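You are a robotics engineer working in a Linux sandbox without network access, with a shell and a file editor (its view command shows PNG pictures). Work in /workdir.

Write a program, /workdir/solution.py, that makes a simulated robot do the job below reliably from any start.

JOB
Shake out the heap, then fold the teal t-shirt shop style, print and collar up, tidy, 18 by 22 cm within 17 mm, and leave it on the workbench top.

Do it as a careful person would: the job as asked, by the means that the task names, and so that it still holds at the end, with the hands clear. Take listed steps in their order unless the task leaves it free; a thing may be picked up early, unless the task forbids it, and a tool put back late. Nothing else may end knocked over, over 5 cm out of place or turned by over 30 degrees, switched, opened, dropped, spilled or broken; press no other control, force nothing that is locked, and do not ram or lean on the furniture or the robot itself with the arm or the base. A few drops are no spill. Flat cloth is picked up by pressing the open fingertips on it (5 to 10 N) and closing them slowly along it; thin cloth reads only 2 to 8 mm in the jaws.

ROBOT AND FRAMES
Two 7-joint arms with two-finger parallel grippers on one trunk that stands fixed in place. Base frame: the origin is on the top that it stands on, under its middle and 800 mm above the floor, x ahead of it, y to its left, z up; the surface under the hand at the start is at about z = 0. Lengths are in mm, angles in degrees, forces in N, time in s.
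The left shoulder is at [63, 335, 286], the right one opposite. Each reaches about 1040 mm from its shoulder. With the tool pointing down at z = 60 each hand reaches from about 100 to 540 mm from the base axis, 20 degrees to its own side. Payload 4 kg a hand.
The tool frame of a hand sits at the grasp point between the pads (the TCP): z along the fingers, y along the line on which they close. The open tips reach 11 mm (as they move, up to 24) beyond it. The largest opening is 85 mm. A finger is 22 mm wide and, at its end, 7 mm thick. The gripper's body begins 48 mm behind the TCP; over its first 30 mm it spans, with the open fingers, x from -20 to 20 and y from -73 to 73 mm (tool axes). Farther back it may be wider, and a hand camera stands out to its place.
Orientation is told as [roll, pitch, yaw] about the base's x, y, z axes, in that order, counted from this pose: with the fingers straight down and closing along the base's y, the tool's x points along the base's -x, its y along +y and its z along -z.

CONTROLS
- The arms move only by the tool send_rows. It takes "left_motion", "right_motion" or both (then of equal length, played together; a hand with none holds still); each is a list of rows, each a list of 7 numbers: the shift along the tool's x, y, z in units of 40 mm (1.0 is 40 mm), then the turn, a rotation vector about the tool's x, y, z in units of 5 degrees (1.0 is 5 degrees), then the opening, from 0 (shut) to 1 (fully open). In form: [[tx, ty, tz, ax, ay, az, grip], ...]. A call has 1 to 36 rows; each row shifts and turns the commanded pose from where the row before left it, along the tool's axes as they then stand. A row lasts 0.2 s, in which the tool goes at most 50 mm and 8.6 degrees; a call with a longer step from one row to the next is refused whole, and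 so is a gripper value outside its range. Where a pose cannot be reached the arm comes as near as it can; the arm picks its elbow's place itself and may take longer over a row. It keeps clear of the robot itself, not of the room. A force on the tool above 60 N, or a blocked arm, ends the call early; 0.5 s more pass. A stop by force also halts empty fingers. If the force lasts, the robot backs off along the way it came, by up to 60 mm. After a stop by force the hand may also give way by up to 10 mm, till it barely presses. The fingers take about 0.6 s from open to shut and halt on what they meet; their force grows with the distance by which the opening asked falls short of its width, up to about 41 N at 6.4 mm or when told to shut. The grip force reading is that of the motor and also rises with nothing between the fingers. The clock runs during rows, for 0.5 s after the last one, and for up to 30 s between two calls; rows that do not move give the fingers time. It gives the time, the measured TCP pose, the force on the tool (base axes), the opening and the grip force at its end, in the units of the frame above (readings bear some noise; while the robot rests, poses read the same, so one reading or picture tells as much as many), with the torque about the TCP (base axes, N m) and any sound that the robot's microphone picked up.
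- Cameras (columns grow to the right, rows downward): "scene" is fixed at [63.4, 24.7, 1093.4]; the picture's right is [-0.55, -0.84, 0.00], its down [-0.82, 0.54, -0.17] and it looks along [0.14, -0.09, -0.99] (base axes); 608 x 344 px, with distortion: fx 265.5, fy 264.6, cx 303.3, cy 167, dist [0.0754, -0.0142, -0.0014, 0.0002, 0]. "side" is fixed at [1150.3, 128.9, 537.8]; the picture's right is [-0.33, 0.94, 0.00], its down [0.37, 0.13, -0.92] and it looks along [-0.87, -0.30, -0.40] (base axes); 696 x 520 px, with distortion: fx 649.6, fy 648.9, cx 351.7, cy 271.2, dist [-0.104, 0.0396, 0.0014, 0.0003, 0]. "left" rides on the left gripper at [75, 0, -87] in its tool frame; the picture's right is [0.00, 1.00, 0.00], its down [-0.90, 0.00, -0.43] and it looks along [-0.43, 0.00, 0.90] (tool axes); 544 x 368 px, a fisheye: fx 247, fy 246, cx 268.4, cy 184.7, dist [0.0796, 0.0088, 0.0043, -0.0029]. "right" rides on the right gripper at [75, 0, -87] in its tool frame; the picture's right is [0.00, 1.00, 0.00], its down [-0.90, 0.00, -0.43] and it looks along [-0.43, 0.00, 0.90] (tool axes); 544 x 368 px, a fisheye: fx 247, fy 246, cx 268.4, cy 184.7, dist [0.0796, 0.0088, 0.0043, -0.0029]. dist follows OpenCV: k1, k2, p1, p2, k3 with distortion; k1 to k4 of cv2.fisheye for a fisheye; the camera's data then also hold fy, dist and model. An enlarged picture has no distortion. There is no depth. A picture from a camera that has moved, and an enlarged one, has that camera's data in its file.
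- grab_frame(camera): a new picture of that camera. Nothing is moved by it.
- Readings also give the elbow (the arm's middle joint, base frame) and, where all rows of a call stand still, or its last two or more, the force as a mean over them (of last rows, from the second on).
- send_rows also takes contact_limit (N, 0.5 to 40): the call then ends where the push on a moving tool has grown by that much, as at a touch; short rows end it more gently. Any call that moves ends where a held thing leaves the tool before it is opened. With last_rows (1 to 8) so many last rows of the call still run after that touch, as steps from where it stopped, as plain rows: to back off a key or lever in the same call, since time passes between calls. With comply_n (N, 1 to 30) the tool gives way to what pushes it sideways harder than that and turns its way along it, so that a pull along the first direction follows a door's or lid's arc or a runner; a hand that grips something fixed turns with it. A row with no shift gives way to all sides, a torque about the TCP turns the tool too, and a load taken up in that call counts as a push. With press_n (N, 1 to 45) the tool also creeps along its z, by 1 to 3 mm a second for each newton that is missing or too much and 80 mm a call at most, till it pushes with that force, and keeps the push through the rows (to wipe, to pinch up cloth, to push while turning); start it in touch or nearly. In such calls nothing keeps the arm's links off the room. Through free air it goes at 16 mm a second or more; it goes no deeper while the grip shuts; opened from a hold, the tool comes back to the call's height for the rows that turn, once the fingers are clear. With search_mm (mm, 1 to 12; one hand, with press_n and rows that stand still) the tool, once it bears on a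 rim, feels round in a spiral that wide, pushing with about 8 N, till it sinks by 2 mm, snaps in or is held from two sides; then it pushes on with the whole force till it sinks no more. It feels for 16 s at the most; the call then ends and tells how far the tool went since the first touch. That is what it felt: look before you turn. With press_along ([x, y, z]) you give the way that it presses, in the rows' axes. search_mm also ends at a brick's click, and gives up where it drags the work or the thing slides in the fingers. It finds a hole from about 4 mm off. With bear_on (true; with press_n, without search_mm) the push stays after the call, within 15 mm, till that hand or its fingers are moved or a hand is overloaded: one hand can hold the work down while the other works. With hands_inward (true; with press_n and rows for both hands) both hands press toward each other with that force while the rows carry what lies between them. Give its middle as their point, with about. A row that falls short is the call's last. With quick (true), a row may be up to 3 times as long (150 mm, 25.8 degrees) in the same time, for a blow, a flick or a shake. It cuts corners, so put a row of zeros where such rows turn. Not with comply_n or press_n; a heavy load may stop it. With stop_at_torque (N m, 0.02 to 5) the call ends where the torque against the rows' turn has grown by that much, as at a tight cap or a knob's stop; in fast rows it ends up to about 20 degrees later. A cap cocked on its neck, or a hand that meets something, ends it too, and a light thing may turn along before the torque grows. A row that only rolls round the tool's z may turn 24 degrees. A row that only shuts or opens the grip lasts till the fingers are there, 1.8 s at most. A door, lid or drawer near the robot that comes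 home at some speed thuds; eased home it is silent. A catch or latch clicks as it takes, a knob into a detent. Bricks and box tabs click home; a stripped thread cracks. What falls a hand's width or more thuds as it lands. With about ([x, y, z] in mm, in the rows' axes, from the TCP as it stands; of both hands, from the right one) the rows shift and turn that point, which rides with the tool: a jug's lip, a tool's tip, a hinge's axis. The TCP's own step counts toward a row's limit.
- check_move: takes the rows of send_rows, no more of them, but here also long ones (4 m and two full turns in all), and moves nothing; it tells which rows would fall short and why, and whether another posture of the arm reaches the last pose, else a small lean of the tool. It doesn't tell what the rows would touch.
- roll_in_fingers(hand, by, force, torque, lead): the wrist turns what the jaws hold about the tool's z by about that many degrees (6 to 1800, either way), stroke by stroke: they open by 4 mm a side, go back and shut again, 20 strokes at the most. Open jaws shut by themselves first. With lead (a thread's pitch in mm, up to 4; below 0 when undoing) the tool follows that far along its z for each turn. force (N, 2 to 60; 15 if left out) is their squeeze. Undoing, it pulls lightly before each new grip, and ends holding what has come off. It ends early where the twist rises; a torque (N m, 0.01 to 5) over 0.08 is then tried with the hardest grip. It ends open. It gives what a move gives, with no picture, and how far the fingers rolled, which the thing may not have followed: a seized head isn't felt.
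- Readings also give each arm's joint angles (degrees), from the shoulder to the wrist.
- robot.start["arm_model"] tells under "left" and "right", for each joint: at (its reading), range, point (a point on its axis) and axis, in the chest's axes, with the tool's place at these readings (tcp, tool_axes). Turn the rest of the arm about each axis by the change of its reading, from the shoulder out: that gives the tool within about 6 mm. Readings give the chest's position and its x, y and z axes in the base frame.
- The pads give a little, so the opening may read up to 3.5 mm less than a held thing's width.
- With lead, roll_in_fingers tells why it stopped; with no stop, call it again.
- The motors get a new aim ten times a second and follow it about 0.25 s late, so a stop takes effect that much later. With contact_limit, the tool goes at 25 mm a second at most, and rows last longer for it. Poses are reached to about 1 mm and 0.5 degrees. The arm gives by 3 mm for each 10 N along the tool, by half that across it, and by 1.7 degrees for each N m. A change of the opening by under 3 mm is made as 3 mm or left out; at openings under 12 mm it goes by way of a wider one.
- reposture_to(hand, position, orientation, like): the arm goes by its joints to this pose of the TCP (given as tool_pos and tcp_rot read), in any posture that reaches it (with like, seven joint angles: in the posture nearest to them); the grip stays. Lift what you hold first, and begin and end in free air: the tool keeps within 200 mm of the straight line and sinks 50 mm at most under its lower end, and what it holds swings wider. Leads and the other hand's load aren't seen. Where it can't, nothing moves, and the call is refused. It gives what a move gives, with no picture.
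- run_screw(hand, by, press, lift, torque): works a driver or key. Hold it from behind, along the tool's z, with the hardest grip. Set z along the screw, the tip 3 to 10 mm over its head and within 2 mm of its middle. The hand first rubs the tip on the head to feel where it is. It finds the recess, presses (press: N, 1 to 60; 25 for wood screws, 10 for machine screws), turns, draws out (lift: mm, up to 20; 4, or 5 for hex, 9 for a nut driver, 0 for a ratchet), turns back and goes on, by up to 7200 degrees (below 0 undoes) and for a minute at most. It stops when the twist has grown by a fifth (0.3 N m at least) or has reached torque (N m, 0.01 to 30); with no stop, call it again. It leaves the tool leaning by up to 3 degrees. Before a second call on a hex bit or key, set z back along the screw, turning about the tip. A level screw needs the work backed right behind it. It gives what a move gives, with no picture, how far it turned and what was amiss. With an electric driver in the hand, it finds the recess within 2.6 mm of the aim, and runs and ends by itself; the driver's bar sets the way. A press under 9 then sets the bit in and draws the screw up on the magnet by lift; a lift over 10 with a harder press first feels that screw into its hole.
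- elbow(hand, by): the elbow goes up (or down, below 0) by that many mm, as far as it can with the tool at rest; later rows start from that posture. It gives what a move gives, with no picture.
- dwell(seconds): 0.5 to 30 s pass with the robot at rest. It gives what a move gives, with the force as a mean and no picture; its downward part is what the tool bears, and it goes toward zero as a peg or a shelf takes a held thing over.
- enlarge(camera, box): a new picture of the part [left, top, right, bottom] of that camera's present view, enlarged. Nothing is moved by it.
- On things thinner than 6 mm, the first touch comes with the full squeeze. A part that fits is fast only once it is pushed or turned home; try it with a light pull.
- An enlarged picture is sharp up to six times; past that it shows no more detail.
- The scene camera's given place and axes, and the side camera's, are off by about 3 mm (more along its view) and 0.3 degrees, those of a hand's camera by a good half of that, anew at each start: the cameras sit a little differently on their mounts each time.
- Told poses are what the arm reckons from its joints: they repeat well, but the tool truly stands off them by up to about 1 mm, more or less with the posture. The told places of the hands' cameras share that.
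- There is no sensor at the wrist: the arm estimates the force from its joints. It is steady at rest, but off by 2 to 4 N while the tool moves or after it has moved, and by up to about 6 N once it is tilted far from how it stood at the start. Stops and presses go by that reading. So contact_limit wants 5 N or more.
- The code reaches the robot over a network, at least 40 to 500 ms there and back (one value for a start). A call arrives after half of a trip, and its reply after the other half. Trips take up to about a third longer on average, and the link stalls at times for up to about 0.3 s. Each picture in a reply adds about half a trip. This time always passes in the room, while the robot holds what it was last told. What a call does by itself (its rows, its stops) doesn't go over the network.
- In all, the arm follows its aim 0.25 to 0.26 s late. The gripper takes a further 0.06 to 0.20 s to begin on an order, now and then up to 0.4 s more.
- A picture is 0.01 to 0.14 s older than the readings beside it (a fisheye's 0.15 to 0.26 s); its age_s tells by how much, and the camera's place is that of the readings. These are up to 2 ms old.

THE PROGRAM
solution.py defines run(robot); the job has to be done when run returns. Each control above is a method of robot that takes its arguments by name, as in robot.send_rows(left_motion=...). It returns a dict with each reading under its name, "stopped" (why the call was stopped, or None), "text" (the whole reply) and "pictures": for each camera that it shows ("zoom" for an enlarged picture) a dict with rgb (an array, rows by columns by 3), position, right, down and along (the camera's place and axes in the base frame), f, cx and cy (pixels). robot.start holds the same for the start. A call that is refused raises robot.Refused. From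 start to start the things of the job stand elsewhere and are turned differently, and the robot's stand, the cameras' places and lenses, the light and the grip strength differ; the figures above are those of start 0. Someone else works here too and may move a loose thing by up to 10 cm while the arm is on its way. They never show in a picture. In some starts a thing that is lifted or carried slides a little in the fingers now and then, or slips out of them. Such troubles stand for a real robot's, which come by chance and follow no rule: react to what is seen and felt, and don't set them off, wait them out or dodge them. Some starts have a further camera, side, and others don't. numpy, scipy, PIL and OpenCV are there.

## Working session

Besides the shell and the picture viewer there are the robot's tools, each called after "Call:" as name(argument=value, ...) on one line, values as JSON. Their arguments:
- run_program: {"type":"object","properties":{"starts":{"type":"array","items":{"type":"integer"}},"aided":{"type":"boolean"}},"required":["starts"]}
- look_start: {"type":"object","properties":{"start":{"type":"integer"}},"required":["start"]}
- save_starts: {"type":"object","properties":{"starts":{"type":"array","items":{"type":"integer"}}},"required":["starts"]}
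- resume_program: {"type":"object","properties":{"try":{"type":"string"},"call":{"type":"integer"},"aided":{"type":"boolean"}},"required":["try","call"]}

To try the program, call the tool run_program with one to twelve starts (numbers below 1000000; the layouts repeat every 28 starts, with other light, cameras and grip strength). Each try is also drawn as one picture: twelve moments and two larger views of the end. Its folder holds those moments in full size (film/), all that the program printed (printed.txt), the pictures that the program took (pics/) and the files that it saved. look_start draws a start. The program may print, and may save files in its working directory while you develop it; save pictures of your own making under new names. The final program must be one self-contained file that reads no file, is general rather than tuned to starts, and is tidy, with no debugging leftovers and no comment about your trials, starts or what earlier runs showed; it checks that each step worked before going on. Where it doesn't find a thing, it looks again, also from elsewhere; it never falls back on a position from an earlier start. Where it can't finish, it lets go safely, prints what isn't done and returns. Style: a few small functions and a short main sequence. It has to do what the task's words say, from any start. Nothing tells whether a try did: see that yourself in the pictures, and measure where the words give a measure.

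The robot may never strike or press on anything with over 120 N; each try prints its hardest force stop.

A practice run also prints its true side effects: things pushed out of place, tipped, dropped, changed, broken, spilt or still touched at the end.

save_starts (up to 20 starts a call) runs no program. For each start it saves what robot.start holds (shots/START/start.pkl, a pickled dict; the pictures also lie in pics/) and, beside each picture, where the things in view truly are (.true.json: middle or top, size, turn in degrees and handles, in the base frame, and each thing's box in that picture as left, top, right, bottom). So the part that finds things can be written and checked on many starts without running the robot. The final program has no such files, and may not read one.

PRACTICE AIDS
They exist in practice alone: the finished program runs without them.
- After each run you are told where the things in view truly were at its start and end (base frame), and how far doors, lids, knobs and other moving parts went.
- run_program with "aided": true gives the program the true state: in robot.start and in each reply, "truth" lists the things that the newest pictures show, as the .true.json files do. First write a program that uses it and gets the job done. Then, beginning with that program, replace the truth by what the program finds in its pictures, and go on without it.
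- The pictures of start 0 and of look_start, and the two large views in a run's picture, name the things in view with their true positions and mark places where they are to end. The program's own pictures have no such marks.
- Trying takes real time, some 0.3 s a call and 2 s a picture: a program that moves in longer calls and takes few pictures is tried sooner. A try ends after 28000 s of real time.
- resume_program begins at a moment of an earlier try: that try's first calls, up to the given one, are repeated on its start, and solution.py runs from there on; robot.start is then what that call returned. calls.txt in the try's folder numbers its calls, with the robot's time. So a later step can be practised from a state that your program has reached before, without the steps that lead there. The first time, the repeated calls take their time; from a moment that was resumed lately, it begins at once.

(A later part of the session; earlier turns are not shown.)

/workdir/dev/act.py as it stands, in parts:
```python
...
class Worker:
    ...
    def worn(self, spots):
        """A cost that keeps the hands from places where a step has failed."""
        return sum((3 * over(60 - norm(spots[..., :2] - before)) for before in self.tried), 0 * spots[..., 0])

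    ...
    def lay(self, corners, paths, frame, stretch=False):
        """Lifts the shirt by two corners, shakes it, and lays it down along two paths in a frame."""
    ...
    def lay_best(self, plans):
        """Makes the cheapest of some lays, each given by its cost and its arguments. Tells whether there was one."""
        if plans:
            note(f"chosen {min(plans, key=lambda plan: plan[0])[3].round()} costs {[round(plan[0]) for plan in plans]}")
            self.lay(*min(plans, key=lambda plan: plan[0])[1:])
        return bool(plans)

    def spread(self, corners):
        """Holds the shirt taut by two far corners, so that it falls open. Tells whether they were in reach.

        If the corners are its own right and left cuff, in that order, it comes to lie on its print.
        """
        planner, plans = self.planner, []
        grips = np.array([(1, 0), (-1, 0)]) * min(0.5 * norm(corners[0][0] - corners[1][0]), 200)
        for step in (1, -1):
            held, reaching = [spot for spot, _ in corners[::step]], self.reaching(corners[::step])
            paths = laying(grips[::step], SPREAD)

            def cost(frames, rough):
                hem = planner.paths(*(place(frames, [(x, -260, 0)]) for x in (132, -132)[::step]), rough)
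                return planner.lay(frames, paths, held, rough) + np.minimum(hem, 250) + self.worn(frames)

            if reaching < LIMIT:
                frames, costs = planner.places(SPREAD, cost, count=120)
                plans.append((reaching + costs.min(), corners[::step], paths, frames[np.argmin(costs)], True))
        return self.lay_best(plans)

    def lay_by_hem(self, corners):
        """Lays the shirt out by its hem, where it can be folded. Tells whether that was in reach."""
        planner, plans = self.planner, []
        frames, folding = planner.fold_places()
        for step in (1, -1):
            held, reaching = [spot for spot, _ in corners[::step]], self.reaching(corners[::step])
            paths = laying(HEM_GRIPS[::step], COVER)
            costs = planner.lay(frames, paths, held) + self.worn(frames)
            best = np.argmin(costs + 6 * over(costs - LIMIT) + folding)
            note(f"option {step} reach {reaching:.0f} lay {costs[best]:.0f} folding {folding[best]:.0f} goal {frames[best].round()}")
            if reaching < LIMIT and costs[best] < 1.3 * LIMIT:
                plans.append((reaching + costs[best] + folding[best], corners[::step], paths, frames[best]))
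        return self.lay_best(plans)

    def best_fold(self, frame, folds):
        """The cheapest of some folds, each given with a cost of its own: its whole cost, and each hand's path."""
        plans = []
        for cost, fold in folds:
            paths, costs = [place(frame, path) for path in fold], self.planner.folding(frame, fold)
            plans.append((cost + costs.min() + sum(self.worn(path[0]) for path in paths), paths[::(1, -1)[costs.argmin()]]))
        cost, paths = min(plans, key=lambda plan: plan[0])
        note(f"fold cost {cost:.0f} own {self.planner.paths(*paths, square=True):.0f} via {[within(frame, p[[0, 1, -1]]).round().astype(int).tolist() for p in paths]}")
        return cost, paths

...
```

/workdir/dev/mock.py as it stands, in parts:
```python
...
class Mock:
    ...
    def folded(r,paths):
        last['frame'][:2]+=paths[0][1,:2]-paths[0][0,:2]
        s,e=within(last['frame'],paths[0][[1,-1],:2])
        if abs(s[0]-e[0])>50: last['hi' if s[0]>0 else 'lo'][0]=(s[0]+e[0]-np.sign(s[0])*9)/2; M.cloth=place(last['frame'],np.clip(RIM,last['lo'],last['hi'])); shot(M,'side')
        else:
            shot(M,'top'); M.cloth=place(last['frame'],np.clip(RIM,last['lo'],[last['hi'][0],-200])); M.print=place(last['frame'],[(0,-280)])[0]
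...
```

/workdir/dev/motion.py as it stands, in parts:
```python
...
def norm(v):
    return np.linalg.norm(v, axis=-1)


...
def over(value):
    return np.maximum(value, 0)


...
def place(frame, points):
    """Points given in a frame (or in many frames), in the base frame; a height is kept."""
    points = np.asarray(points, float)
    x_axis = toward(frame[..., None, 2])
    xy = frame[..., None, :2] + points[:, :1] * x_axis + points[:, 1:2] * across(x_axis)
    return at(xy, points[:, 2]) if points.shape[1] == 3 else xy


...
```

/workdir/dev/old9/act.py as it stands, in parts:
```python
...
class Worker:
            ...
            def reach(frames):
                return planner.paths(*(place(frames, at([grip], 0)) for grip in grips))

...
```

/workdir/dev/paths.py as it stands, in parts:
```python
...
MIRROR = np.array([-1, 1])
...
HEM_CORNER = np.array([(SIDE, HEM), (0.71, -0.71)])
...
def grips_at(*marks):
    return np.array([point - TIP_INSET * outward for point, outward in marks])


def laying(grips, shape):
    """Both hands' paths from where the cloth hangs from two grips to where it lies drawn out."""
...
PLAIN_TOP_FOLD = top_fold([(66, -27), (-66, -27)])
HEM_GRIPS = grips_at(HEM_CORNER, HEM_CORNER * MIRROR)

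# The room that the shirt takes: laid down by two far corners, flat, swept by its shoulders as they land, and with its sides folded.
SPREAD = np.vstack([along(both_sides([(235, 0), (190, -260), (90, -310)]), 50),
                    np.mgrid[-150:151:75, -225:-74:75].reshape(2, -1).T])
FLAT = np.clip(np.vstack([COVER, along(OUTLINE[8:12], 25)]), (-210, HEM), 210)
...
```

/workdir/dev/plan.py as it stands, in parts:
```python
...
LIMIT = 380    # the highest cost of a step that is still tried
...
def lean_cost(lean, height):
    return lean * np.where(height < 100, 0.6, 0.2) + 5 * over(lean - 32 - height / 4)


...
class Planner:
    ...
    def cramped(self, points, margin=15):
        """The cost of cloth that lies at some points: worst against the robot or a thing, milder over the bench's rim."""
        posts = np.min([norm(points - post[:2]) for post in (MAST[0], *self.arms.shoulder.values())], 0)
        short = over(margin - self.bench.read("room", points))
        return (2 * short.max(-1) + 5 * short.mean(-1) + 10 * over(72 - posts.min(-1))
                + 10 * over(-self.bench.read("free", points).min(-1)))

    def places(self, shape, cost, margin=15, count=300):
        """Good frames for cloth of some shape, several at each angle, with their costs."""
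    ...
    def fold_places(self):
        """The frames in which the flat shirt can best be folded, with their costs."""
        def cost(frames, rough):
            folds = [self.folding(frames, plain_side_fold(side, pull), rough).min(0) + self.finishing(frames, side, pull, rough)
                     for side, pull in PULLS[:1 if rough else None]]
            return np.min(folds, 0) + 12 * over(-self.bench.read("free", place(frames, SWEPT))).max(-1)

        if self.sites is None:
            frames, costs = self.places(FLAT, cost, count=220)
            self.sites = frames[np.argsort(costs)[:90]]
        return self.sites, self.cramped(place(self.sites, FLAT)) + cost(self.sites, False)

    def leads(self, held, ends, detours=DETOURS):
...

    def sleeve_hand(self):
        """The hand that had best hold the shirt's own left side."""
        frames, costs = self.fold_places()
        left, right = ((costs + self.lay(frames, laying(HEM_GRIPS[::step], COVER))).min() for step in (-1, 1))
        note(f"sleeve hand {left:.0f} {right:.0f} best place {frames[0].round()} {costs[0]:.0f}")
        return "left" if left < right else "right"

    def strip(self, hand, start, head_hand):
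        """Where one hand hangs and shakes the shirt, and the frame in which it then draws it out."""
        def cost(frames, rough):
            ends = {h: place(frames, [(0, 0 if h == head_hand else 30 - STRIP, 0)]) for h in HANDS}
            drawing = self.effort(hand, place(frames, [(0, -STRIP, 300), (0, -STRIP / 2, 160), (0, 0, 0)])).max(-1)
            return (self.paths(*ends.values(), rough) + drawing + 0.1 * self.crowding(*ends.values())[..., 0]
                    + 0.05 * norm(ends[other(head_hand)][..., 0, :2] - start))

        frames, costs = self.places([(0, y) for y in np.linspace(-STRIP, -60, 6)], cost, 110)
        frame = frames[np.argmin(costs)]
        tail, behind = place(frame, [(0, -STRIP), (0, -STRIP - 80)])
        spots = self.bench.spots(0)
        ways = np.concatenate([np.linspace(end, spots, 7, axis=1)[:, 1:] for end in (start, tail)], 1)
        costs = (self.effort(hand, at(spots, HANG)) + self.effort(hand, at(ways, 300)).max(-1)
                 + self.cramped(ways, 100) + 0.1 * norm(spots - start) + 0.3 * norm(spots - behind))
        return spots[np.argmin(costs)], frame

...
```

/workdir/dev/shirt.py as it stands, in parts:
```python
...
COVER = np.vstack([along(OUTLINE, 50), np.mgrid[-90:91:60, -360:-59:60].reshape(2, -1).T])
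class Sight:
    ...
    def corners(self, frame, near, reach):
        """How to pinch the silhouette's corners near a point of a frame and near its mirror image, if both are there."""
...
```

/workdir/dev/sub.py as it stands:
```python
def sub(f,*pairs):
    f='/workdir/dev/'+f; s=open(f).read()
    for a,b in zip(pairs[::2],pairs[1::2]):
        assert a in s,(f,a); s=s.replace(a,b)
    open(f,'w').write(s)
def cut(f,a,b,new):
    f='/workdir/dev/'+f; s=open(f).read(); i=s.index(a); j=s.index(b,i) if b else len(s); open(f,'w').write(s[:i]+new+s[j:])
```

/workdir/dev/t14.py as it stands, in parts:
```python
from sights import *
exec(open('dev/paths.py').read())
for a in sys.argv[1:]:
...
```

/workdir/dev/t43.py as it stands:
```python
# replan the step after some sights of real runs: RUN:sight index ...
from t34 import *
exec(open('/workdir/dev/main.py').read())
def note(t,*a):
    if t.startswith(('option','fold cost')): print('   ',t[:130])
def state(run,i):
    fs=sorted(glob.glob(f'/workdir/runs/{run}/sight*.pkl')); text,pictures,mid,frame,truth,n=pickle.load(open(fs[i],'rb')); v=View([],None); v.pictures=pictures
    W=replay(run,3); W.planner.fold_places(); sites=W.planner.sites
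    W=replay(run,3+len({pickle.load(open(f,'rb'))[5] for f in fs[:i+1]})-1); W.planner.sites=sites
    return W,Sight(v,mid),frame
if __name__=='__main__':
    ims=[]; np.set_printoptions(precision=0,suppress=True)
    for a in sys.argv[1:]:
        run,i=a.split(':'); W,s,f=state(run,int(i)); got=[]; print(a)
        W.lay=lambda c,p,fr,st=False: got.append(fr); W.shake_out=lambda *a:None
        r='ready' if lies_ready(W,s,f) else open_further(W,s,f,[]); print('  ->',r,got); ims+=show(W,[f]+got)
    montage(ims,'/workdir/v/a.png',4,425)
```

View /workdir/v/a.png

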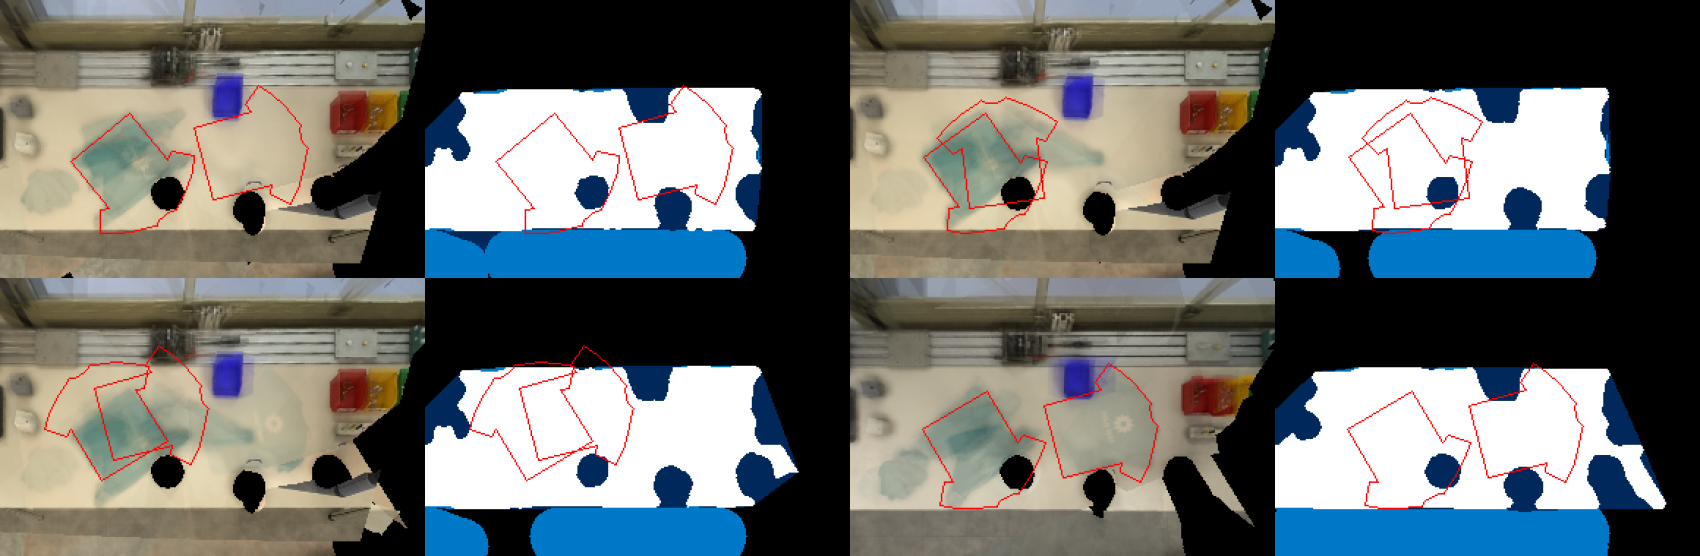

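```bash
cd /workdir; cat > /tmp/e.py <<'E'
import sys; sys.path.insert(0,'dev')
from sub import *
sub('plan.py','''5 * over(lean - 32 - height / 4)''','''5 * over(lean - 32 - height / 4) + 15 * over(lean - 42 - height / 4)''')
cut('plan.py','    def sleeve_hand(self):','    def strip(self','''    def hem_lay(self, held, step, frames, folding):
        """The best of some frames in which to lay the shirt by its hem, with what the lay and the folds there cost."""
        costs = self.lay(frames, laying(HEM_GRIPS[::step], COVER), held)
        best = np.argmin(costs + 6 * over(costs - LIMIT) + folding)
        return frames[best], costs[best], folding[best]

    def sleeve_hand(self):
        """The hand that had best hold the shirt's own left side."""
        sites = self.fold_places()
        left, right = (sum(self.hem_lay(None, step, *sites)[1:]) for step in (-1, 1))
        note(f"sleeve hand {left:.0f} {right:.0f} best place {sites[0][0].round()} {sites[1][0]:.0f}")
        return "left" if left < right else "right"

''')
cut('act.py','    def spread(self, corners):','    def best_fold(self','''    def spread(self, corners):
        """Holds the shirt taut by two far corners, so that it falls open. Tells whether they were in reach.

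        If the corners are its own right and left cuff, in that order, it comes to lie on its print.
        """
        planner, plans = self.planner, []
        grips = np.array([(1, 0), (-1, 0)]) * min(0.5 * norm(corners[0][0] - corners[1][0]), 200)
        sites, folding = (part[:30] for part in planner.fold_places())
        for step in (1, -1):
            held, reaching = [spot for spot, _ in corners[::step]], self.reaching(corners[::step])
            paths = laying(grips[::step], SPREAD)

            def cost(frames, rough):
                hem = planner.paths(*(place(frames, [(x, y, 0)]) for x, y in SPREAD_HEM[::step]), rough)
                return planner.lay(frames, paths, held, rough) + np.minimum(hem, 250) + self.worn(frames)

            if reaching < LIMIT:
                frames, costs = planner.places(SPREAD, cost, count=120)
                for i in np.argsort(costs)[:8]:
                    after = sum(planner.hem_lay(place(frames[i], SPREAD_HEM[::step]), step, sites, folding)[1:])
                    plans.append((reaching + costs[i] + 0.5 * after, corners[::step], paths, frames[i], True))
        return self.lay_best(plans)

    def lay_by_hem(self, corners):
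        """Lays the shirt out by its hem, where it can be folded. Tells whether that was in reach."""
        plans = []
        sites, folding = self.planner.fold_places()
        for step in (1, -1):
            held, reaching = [spot for spot, _ in corners[::step]], self.reaching(corners[::step])
            frame, carrying, after = self.planner.hem_lay(held, step, sites, folding + self.worn(sites))
            note(f"option {step} reach {reaching:.0f} lay {carrying:.0f} folding {after:.0f} goal {frame.round()}")
            if reaching < LIMIT and carrying < 1.2 * LIMIT:
                plans.append((reaching + carrying + after, corners[::step], laying(HEM_GRIPS[::step], COVER), frame))
        return self.lay_best(plans)

''')
sub('act.py','''costs {[round(plan[0]) for plan in plans]}''','''costs {[round(plan[0]) for plan in plans[::4]]}''')
sub('paths.py','''HEM_GRIPS = grips_at(HEM_CORNER, HEM_CORNER * MIRROR)
''','''HEM_GRIPS = grips_at(HEM_CORNER, HEM_CORNER * MIRROR)
SPREAD_HEM = np.array([(132, -260), (-132, -260)])    # where these lie once the shirt has been laid down by its cuffs
''')
sub('plan.py','''        return self.sites, self.cramped(place(self.sites, FLAT)) + cost(self.sites, False)
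''','''        costs = self.cramped(place(self.sites, FLAT)) + cost(self.sites, False)
        return self.sites[np.argsort(costs)], np.sort(costs)
''')
E
python3 /tmp/e.py; sed -i "s/^def note(t,\*a):/import t34\ndef note(t,*a):/; s/^def state/t34.note=note\ndef state/; s/('option','fold cost')/('option','fold cost','chosen')/" dev/t43.py; (python3 dev/t43.py 015_start25:1 015_start25:11 015_start25:12 > /tmp/o2.txt 2>&1) & time python3 dev/t43.py 015_start21:6 015_start21:10 015_start36:1 015_start10:1; wait; cat /tmp/o2.txt; for s in 36 10; do grep -m2 chosen runs/015_start$s/log.txt; done
```

```text
015_start21:6
    chosen [ 80. 432. 128.] costs [1220, 1317, 1699, 1893]
  -> cuffs [array([ 80., 432., 128.])]
015_start21:10
    option 1 reach 613 lay 404 folding 1331 goal [ 272. -216. -172.]
    option -1 reach 28 lay 420 folding 2074 goal [176. -48. 158.]
    chosen [176. -48. 158.] costs [2522]
  -> hem [array([176., -48., 158.])]
015_start36:1
  -> tip []
015_start10:1
  -> tip []
015_start25:1
  -> tip []
015_start25:11
    chosen [ 80. 432. 128.] costs [1089, 1201, 1549, 1787]
  -> cuffs [array([ 80., 432., 128.])]
015_start25:12
    option 1 reach 1418 lay 755 folding 1321 goal [ 296. -240. -165.]
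    option -1 reach 38 lay 319 folding 2345 goal [ 368.  192. -165.]
    chosen [ 368.  192. -165.] costs [2703]
  -> hem [array([ 368.,  192., -165.])]
NOTE #28 t=101.9 chosen [ 80. 432. 128.] costs [119]
NOTE #47 t=153.3 chosen [ 296. -192. -165.] costs [1549]
NOTE #27 t=81.8 chosen [ 176. -288.  128.] costs [44, 324]
NOTE #46 t=130.6 chosen [ 440. -336. -135.] costs [294, 338]
real	1m48.915s
user	3m13.055s
sys	0m4.530s
```

```bash
cd /workdir && ls dev && wc -l dev/{motion,vision,shirt,paths,plan,act,main}.py && cat dev/build.sh
```

```text
act.py
base.py
build.sh
close.py
e1.py
e2.py
e3.py
ids.txt
last.py
lg.sh
log.py
m0.py
m1.py
main.py
mock.py
mont.py
motion.py
motion_old.py
old
old10
old11
old12
old14
old15
old8
old9
paths.py
plan.py
shirt.py
short.py
sights.py
sub.py
t1.py
t10.py
t11.py
t12.py
t13.py
t14.py
t15.py
t16.py
t17.py
t18.py
t19.py
t2.py
t20.py
t21.py
t22.py
t23.py
t24.py
t25.py
t26.py
t27.py
t28.py
t29.py
t3.py
t30.py
t31.py
t32.py
t33.py
t34.py
t35.py
t36.py
t37.py
t38.py
t39.py
t4.py
t40.py
t41.py
t42.py
t43.py
t5.py
t6.py
t7.py
t8.py
t9.py
tools.py
vision.py
x0.py
x1.py
x10.py
x2.py
x3.py
x4.py
x5.py
x6.py
x7.py
x8.py
x9.py
  276 dev/motion.py
  171 dev/vision.py
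  152 dev/shirt.py
   84 dev/paths.py
  288 dev/plan.py
  270 dev/act.py
  133 dev/main.py
 1374 total
#!/bin/sh
cd /workdir/dev
if [ "$1" = final ]; then cat motion.py vision.py shirt.py paths.py plan.py act.py main.py | grep -v '^ *note(\|instrument(robot)' > ../solution.py
else cat motion.py vision.py shirt.py paths.py plan.py act.py main.py log.py $1 > ../solution.py; fi
```

```bash
cd /workdir && cat dev/motion.py dev/vision.py
```

```text
"""Shakes out a t-shirt, lays it flat on its print, and folds it shop style.

Lengths are in mm and angles in degrees, in the robot's base frame. A "frame" (x, y, angle)
places the shirt's own coordinates on the bench: origin at the back of the neck, y toward the collar.
"""
import contextlib
import itertools

import cv2
import numpy as np
from scipy.optimize import least_squares
from scipy.spatial.transform import Rotation

HANDS = ("left", "right")
UPPER_ARM, FOREARM, WRIST_TO_TIP = 421.0, 314.0, 333.5
TIP = 24.0                # shut fingertips beyond the TCP
OPEN, PINCH = 85.0, 44.0    # the largest opening, and the one that a pinch begins with
DOWN = np.diag([-1.0, 1.0, -1.0])
UP = np.array([0.0, 0.0, 1.0])
MAST = np.array([(0.0, 0, 0), (0, 0, 90), (-141, 0, 1000)])    # the camera's mast


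class Trouble(Exception):
    """A step did not work; the shirt is put down and looked at again."""


class Unfinished(Exception):
    """The job cannot be finished."""


# ---------------------------------------------------------------- geometry

def norm(v):
    return np.linalg.norm(v, axis=-1)


def unit(v):
    return np.asarray(v, float) / np.maximum(norm(v), 1e-9)[..., None]


def heading(v):
    return np.degrees(np.arctan2(v[..., 1], v[..., 0]))


def toward(angle):
    return np.stack([np.cos(np.radians(angle)), np.sin(np.radians(angle))], -1)


def across(v):
    return np.stack([-v[..., 1], v[..., 0]], -1)


def between(a, b):
    return np.degrees(np.arccos(np.clip((unit(a) * unit(b)).sum(-1), -1, 1)))


def wrap(angle, period=360):
    return (angle + period / 2) % period - period / 2


def over(value):
    return np.maximum(value, 0)


def at(xy, z):
    xy = np.asarray(xy, float)[..., :2]
    return np.concatenate([xy, np.broadcast_to(z, xy.shape[:-1])[..., None]], -1)


def gap(point, a, b):
    """Distance, seen from above, of a point from the stretch between a and b."""
    way, offset = b[..., :2] - a[..., :2], point[..., :2] - a[..., :2]
    share = np.clip((offset * way).sum(-1) / ((way * way).sum(-1) + 1e-9), 0, 1)
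    return norm(offset - share[..., None] * way)


def apart(a, b):
    """The least distance between two chains of straight links, each given by its joints."""
    def dot(p, q):
        return np.einsum("i...,i...", p, q)

    a, b = (np.moveaxis(np.array(chain, np.float32, ndmin=max(a.ndim, b.ndim)), (-2, -1), (0, 1)).copy() for chain in (a, b))
    least = np.inf
    for (p, u), (q, v) in itertools.product(zip(a, np.diff(a, axis=0)), zip(b, np.diff(b, axis=0))):
        w, s = p - q, 0.5
        uu, vv, uv, uw, vw = dot(u, u) + 1e-3, dot(v, v) + 1e-3, dot(u, v), dot(u, w), dot(v, w)
        for _ in range(3):
            t = np.clip((vw + s * uv) / vv, 0, 1)
            s = np.clip((t * uv - uw) / uu, 0, 1)
        nearest = w + s * u - t * v
        least = np.minimum(least, dot(nearest, nearest))
    return np.sqrt(least)


def place(frame, points):
    """Points given in a frame (or in many frames), in the base frame; a height is kept."""
    points = np.asarray(points, float)
    x_axis = toward(frame[..., None, 2])
    xy = frame[..., None, :2] + points[:, :1] * x_axis + points[:, 1:2] * across(x_axis)
    return at(xy, points[:, 2]) if points.shape[1] == 3 else xy


def within(frame, points):
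    """Base-frame points in a frame's own coordinates."""
    return (np.asarray(points)[..., :2] - frame[:2]) @ toward(frame[2] + np.array([0, 90])).T


def along(polygon, spacing):
    """Evenly spaced points on a closed polygon."""
    return np.vstack([np.linspace(a, b, int(np.ceil(norm(b - a) / spacing)), endpoint=False)
                      for a, b in zip(polygon, np.roll(polygon, -1, 0))])


# ---------------------------------------------------------------- arms

def pose(tip, yaw, lean=(0, 0), opening=0):
    """Fingertip place, yaw, the way the fingers lean (degrees, as a level vector), opening."""
    p = np.zeros((*np.broadcast_shapes(np.shape(tip)[:-1], np.shape(yaw), np.shape(lean)[:-1]), 7))
    p[..., :3], p[..., 3], p[..., 4:6], p[..., 6] = tip, yaw, lean, opening
    return p


def axes_of(p):
    lean = Rotation.from_rotvec([p[5], -p[4], 0], degrees=True)
    return (lean * Rotation.from_euler("z", p[3], degrees=True)).as_matrix() @ DOWN


def finger_axis(lean):
    angle = np.radians(norm(lean))
    return at(unit(lean) * np.sin(angle)[..., None], -np.cos(angle))


def arm_links(shoulder, tip, lean):
    """An elbow-up arm's joints (palm, wrist, elbow, shoulder) and its strain, 0 where the pose is comfortable."""
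    axis = finger_axis(lean)
    wrist = tip - WRIST_TO_TIP * axis
    span, ahead = norm(wrist - shoulder), unit(wrist - shoulder)
    forward = np.clip((UPPER_ARM ** 2 + span ** 2 - FOREARM ** 2) / (2 * span), -UPPER_ARM, UPPER_ARM)
    upward = np.sqrt(UPPER_ARM ** 2 - forward ** 2)
    elbow = shoulder + ahead * forward[..., None] + unit(UP - ahead[..., 2:] * ahead) * upward[..., None]
    outward = unit((tip - shoulder)[..., :2])
    elbow_out, wrist_out = (((joint - shoulder)[..., :2] * outward).sum(-1) for joint in (elbow, wrist))
    links = np.stack(np.broadcast_arrays(tip - 100 * axis, wrist, elbow, shoulder), -2)
    return links, (over(span - 712) + over(275 - span) + over(200 - wrist_out) + over(35 - elbow_out)
                   + 5 * over(between(wrist - elbow, axis) - 109) + over(105 - apart(links, MAST)))


class Arms:
    def __init__(self, robot):
        self.robot = robot
        self.reading = dict(robot.start)
        model = robot.start["arm_model"]
        self.shoulder = {h: at(model[h]["point"][0], 0) + robot.start["chest position"] for h in HANDS}
        self.base_sign = {h: np.sign(model[h]["axis"][0][2]) for h in HANDS}
        self.wrist_sign = {h: np.sign(np.dot(model[h]["axis"][6], model[h]["tool_axes"][2])) for h in HANDS}
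        self.opening = {h: min(self.width(h), OPEN) for h in HANDS}

    def width(self, hand):
        return self.reading[hand + "_gripper_width"]

    def holds(self, hand):
        return self.opening[hand] < 10 and self.width(hand) > 1.2

    def tool(self, hand):
        turn = Rotation.from_euler("xyz", self.reading[hand + "_tcp_rot"], degrees=True)
        return np.array(self.reading[hand + "_tool_pos"], float), turn.as_matrix() @ DOWN

    def wrist(self, hand):
        tcp, axes = self.tool(hand)
        return tcp - (WRIST_TO_TIP - TIP) * axes[:, 2]

    def bearing(self, hand, xy):
        return heading(np.asarray(xy)[..., :2] - self.shoulder[hand][:2])

    def yaw_range(self, hand, links, lean):
        """The lowest and highest yaw that keep the last joint clear of its ends, however the elbow stands."""
        forearm, axis = links[..., 1, :] - links[..., 2, :], finger_axis(lean)
        bend = forearm - axis * (forearm * axis).sum(-1, keepdims=True)
        middle = self.bearing(hand, links[..., 0, :]) + 180
        skew = wrap(heading(bend + axis * bend[..., 2:] / (1 - axis[..., 2:])) - middle, 180)
        return middle + over(skew) - 150, middle - over(-skew) + 150

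    def now(self, hand):
        tcp, axes = self.tool(hand)
        lean = unit(axes[:2, 2]) * between(axes[:, 2], -UP)
        upright = Rotation.from_rotvec([-lean[1], lean[0], 0], degrees=True).as_matrix() @ axes
        by_joint = self.bearing(hand, tcp) + 180 - self.wrist_sign[hand] * self.reading[hand + "_joint angles"][6]
        yaw = by_joint + wrap(heading(-upright[:, 0]) - by_joint)
        return pose(tcp + TIP * axes[:, 2], yaw, lean, self.opening[hand])

    def bodies(self):
        """The robot and its mast as spheres (x, y, z, radius)."""
        links = [((0, 0, 0), (0, 0, 45), 52), ((35, 0, 90), (-75, 0, 90), 34), (*MAST[1:], 24)]
        for hand in HANDS:
            shoulder, elbow, wrist = self.shoulder[hand], self.reading[hand + "_elbow"], self.wrist(hand)
            links += [(at(shoulder, 0), shoulder, 56), (shoulder, elbow, 66), (elbow, wrist, 66),
                      (wrist, self.tool(hand)[0], 72)]
        return np.array([[*p, radius] for a, b, radius in links for p in np.linspace(a, b, 24)])

    def reach(self, hand, tip, yaw=None, lean=(0, 0), opening=None):
        """The pose at a tip, leaning as near to the wish as the arm's reach allows."""
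        tip, extra = np.asarray(tip, float), np.arange(-45, 71, 2.5)
        leans = np.asarray(lean) + extra[:, None] * toward(self.bearing(hand, tip))
        links, strain = arm_links(self.shoulder[hand], tip, leans)
        best = np.argmin(10 * strain + np.abs(extra) + 100 * over(norm(leans) - 38 - tip[2] / 4))
        yaw = np.clip(self.now(hand)[3] if yaw is None else yaw, *self.yaw_range(hand, links[best], leans[best]))
        return pose(tip, yaw, leans[best], self.opening[hand] if opening is None else opening)

    def send(self, rows, **options):
        self.reading.update(self.robot.send_rows(**{h + "_motion": r for h, r in rows.items()}, **options))
        return self.reading["stopped"]

    def rows(self, hand, poses):
        tcp, axes = self.tool(hand)
        rows = []
        for p in poses:
            new_axes = axes_of(p)
            new_tcp = p[:3] - TIP * new_axes[:, 2]
            turn = Rotation.from_matrix(axes.T @ new_axes).as_rotvec(degrees=True)
            rows.append([*(axes.T @ (new_tcp - tcp) / 40), *(turn / 5), p[6] / OPEN])
            tcp, axes = new_tcp, new_axes
        return np.array(rows).tolist()

    def follow(self, ways, step=44.0, **options):
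        """Takes each hand through its list of poses, all hands in time with each other."""
        ways = {h: np.array([self.now(h), *way]) for h, way in ways.items()}
        legs = np.diff(list(ways.values()), axis=1)
        counts = np.maximum(norm(legs[..., :3]) / step, norm(legs[..., 3:6]) / 7).max(0).astype(int) + 1
        paths = {h: np.vstack([np.linspace(way[i], way[i + 1], count + 1)[1:] for i, count in enumerate(counts)])
                 for h, way in ways.items()}
        bearings = [self.bearing(h, path[:, :3] - WRIST_TO_TIP * finger_axis(path[:, 4:6])) for h, path in paths.items()]
        sweeps = np.append(0, np.abs(wrap(np.diff(bearings))).max(0, initial=0))
        shares = np.cumsum(np.maximum(sweeps / 40, 1 / 35))    # the elbows lag in a sweep, so long ones are split
        calls = np.ceil(shares / shares[-1] * np.ceil(shares[-1]) - 1e-6)
        for call in np.unique(calls):
            if sweeps[calls == call].sum() > 12:
                self.raise_elbows()
            parts = {h: path[calls == call] for h, path in paths.items()}
            self.opening.update({h: part[-1][6] for h, part in parts.items()})
            stopped = self.send({h: self.rows(h, part) for h, part in parts.items()}, **options)
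            if stopped and "contact_limit" in options:
                return True
            if stopped or any(norm(self.now(h)[:3] - part[-1][:3]) > 30 for h, part in parts.items()):
                raise Trouble((stopped or "a hand fell short of its aim").split(";")[0])
        return False

    def raise_elbows(self):
        for hand in HANDS:
            sideways = across(toward(self.bearing(hand, self.wrist(hand))))
            if abs((self.reading[hand + "_elbow"] - self.shoulder[hand])[:2] @ sideways) > 70:
                self.reading.update(self.robot.elbow(hand=hand, by=200))

    def swing(self, hand, p):
        """Takes an empty hand to a pose by its joints, elbow up. Tells whether it got there."""
        shoulder, axes = self.shoulder[hand], axes_of(p)
        _, wrist, elbow, _ = arm_links(shoulder, p[:3], p[4:6])[0]
        bearing = self.bearing(hand, wrist)
        like = [self.base_sign[hand] * bearing, between(elbow - shoulder, UP), 0,
                between(elbow - shoulder, wrist - elbow), 0, between(wrist - elbow, axes[:, 2]),
                self.wrist_sign[hand] * wrap(bearing + 180 - p[3])]
        try:
            self.reading.update(self.robot.reposture_to(
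                hand=hand, position=(p[:3] - TIP * axes[:, 2]).tolist(), like=np.array(like).tolist(),
                orientation=Rotation.from_matrix(axes @ DOWN).as_euler("xyz", degrees=True).tolist()))
        except self.robot.Refused:
            return False
        return norm(self.now(hand)[:3] - p[:3]) < 30

    def circle(self, hand, goal):
        """Takes an empty hand to a pose on a way round its own base."""
        shoulder, ends = self.shoulder[hand][:2], np.array([self.now(hand), goal])
        way = np.linspace(*ends, 5)
        way[:, :2] = shoulder + (np.linspace(*norm(ends[:, :2] - shoulder), 5)[:, None]
                                 * toward(np.linspace(*self.bearing(hand, ends), 5)))
        for p in way[1:]:
            self.follow({hand: [self.reach(hand, p[:3], p[3], p[4:6])]})


# ---------------------------------------------------------------- pictures

def project(picture, points):
    """Pixels of base-frame points in a picture; -1 for points that it cannot show."""
    local = (points - picture["position"]) @ np.array([picture["right"], picture["down"], picture["along"]]).T
    depth = np.maximum(local[..., 2], 1e-6)
    x, y = local[..., 0] / depth, local[..., 1] / depth
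    r2 = x * x + y * y
    k = picture.get("dist")
    if picture.get("model") == "fisheye":
        angle = np.arctan(np.sqrt(r2))
        scale = angle * np.polyval([*k[3::-1], 1], angle ** 2) / np.sqrt(r2 + 1e-12)
        x, y = x * scale, y * scale
    elif k is not None:
        scale = np.polyval([k[4], k[1], k[0], 1], r2)
        x, y = (x * scale + 2 * k[2] * x * y + k[3] * (r2 + 2 * x * x),
                y * scale + k[2] * (r2 + 2 * y * y) + 2 * k[3] * x * y)
    pixels = np.stack([picture["cx"] + picture["f"] * x, picture["cy"] + picture.get("fy", picture["f"]) * y], -1)
    return np.where((r2 < 3.0)[..., None], pixels, -1)


class Grid:
    """A square of the bench plane as an image: columns along x, rows along y."""

    def __init__(self, middle, size, cell):
        self.origin, self.cell, self.count = np.asarray(middle[:2], float) - size / 2, cell, int(size / cell)
        self.xy = self.place(np.stack(np.meshgrid(np.arange(self.count), np.arange(self.count)), -1))

    def place(self, cells):
        return self.origin + cells * self.cell

    def cells(self, xy):
        return (np.asarray(xy)[..., :2] - self.origin) / self.cell

    def read(self, image, xy):
        cells = np.clip(np.rint(self.cells(xy)).astype(int), 0, self.count - 1)
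        return image[cells[..., 1], cells[..., 0]]

    def warp(self, picture, image, height=0.0):
        pixels = project(picture, at(self.xy, height)).astype(np.float32)
        return cv2.remap(image, pixels, None, cv2.INTER_LINEAR)


def grow(mask, cells):
    """Dilates a mask, or erodes it where cells is below zero."""
    disc = cv2.getStructuringElement(cv2.MORPH_ELLIPSE, (2 * abs(cells) + 1,) * 2)
    return (cv2.dilate if cells > 0 else cv2.erode)(mask.astype(np.uint8), disc) > 0


def bridge(mask, cells):
    """Closes a mask's narrow gaps, or takes its narrow parts away where cells is below zero."""
    return grow(grow(mask, cells), -cells)


def largest_part(mask):
    """The largest connected part of a mask, with its holes filled."""
    contours = cv2.findContours(mask.astype(np.uint8), cv2.RETR_EXTERNAL, cv2.CHAIN_APPROX_NONE)[0]
    part = np.zeros(mask.shape, np.uint8)
    if contours:
        cv2.drawContours(part, [max(contours, key=cv2.contourArea)], -1, 1, -1)
    return part > 0


def rooted(mask, seeds, share=0.3):
    """The connected parts of a mask that hold some seeds, at least a share of what the best part holds."""
    labels = cv2.connectedComponents(mask.astype(np.uint8), connectivity=4)[1]
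    roots = np.bincount(labels[seeds & mask], minlength=labels.max() + 1)
    return (roots > share * roots.max())[labels]


def convex(mask):
    hull = np.zeros(mask.shape, np.uint8)
    if mask.any():
        cv2.fillConvexPoly(hull, cv2.convexHull(cv2.findNonZero(mask.astype(np.uint8))), 1)
    return hull > 0


def depth_in(mask):
    """Distance in cells from a mask's edge: above zero inside it, below zero outside."""
    inside, outside = (cv2.distanceTransform(m.astype(np.uint8), cv2.DIST_L2, 5) for m in (mask, ~mask))
    return np.where(mask, inside - 0.5, 0.5 - outside)


def is_teal(rgb):
    red, green, blue = np.moveaxis(rgb.astype(np.float32), -1, 0)
    return (green - red > 0.12 * (green + red) + 4) & (np.abs(green - blue) < 0.14 * (green + blue) + 2)


def clear_pixels(picture, bodies):
    """Where a picture shows the room, not the robot (given as spheres) or the lens's rim."""
    rows, columns = picture["rgb"].shape[:2]
    clear = np.zeros((rows, columns), np.uint8)
    clear[2:-2, 2:-2] = 1
    depths = (bodies[:, :3] - picture["position"]) @ picture["along"]
    for (column, row), depth, radius in zip(project(picture, bodies[:, :3]), depths, bodies[:, 3]):
        if depth > 130 and (column, row) != (-1, -1):
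            cv2.circle(clear, (int(column), int(row)), int(picture["f"] * radius / depth), 0, -1)
    if picture.get("model") == "fisheye":
        row, column = np.mgrid[:rows, :columns]
        right, down = (column - picture["cx"]) / picture["f"], (row - picture["cy"]) / picture["f"]
        fingers = (down > 0.1) & ((np.abs(right) > 0.28) | (down > 0.52))
        clear[fingers | (np.hypot(right, down) > 1.15)] = 0
    return clear


class View:
    """Some pictures of the same moment, and the robot's body as it stood then."""

    def __init__(self, pictures, bodies):
        self.pictures = [(p, clear_pixels(p, bodies)) for p in pictures]

    def layers(self, grid, height=0.0):
        """Each picture on a grid: its colours, where they count, and whether a hand's camera took it."""
        for picture, clear in self.pictures:
            yield (grid.warp(picture, picture["rgb"], height), grid.warp(picture, clear, height) > 0,
                   picture.get("model") == "fisheye")


class Bench:
    """The map of the bench. Every picture votes on each cell that it shows.

    It tells how far a place is from the top's rim (inland), from any thing (free) and from both (room),
    and how far inside the space over the top and the open floor beside it (aloft).
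    """

    def __init__(self):
        self.grid = Grid((200, 0), 2400, 6)
        self.bare, self.plain = np.zeros((2, self.grid.count, self.grid.count))
        self.maps = dict.fromkeys(("inland", "free", "room", "aloft"), self.bare - 100)

    def read(self, name, xy):
        return self.grid.read(self.maps[name], xy)

    def spots(self, room, every=3):
        spots = self.grid.xy[::every, ::every].reshape(-1, 2)
        return spots[self.read("room", spots) > room]

    def find_cloth(self, view):
        """The middle of the largest teal patch, or None."""
        teal = np.any([is_teal(rgb) for rgb, _, _ in view.layers(self.grid, 20)], 0)
        patch = largest_part(bridge(teal, -2))
        return self.grid.xy[patch].mean(0) if patch.sum() * self.grid.cell ** 2 > 8000 else None

    def add(self, view, cloth_middle):
        for rgb, seen, close in view.layers(self.grid):
            cloth = largest_part(is_teal(rgb) & (norm(self.grid.xy - cloth_middle) < 330))
            colour = np.log(cv2.GaussianBlur(rgb.astype(np.float32), (0, 0), 0.8) + 8)
            light, tint = colour.mean(-1), colour - colour.mean(-1, keepdims=True)
            slope = np.hypot(*(cv2.Sobel(light, -1, *d) for d in ((1, 0), (0, 1)))) / 8
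            seen, cloth = grow(seen, -2), grow(cloth, 3)
            smooth = seen & (slope < 0.025) & ~cloth
            known = self.maps["room"] > 40
            seeds = smooth & (known if known.any() else grow(cloth, 10))
            if seeds.sum() < 150:
                continue
            alike = (norm(tint - np.median(tint[seeds], 0)) < 0.08) & (np.abs(light - np.median(light[seeds])) < 0.42)
            bare = grow(rooted(bridge(smooth & alike, -2), seeds, 0.01 if known.any() else 0.3), 1)
            votes = np.select([bare, ~seen, cloth, grow(cloth, 5)], [1, 0, 0.2, -0.1], -0.45)
            self.bare = np.clip(self.bare + votes * (1 if close else 0.3), -2, 2)
            self.plain += seen * np.where(slope < 0.04, 1, -1.5)
            self.measure()

    def measure(self):
        top = bridge(self.bare > 0, 3)
        hull = convex(largest_part(top))
        air = grow(grow(cv2.blur(np.float32(self.plain > 0), (13, 13)) > 0.7, -14), 19) & ~grow(hull, -3)
        space = largest_part(rooted(hull | bridge(air, -6), hull))
        masks = {"inland": hull, "free": space & (top | air), "room": top & hull, "aloft": space}
        self.maps = {name: depth_in(mask) * self.grid.cell for name, mask in masks.items()}
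```

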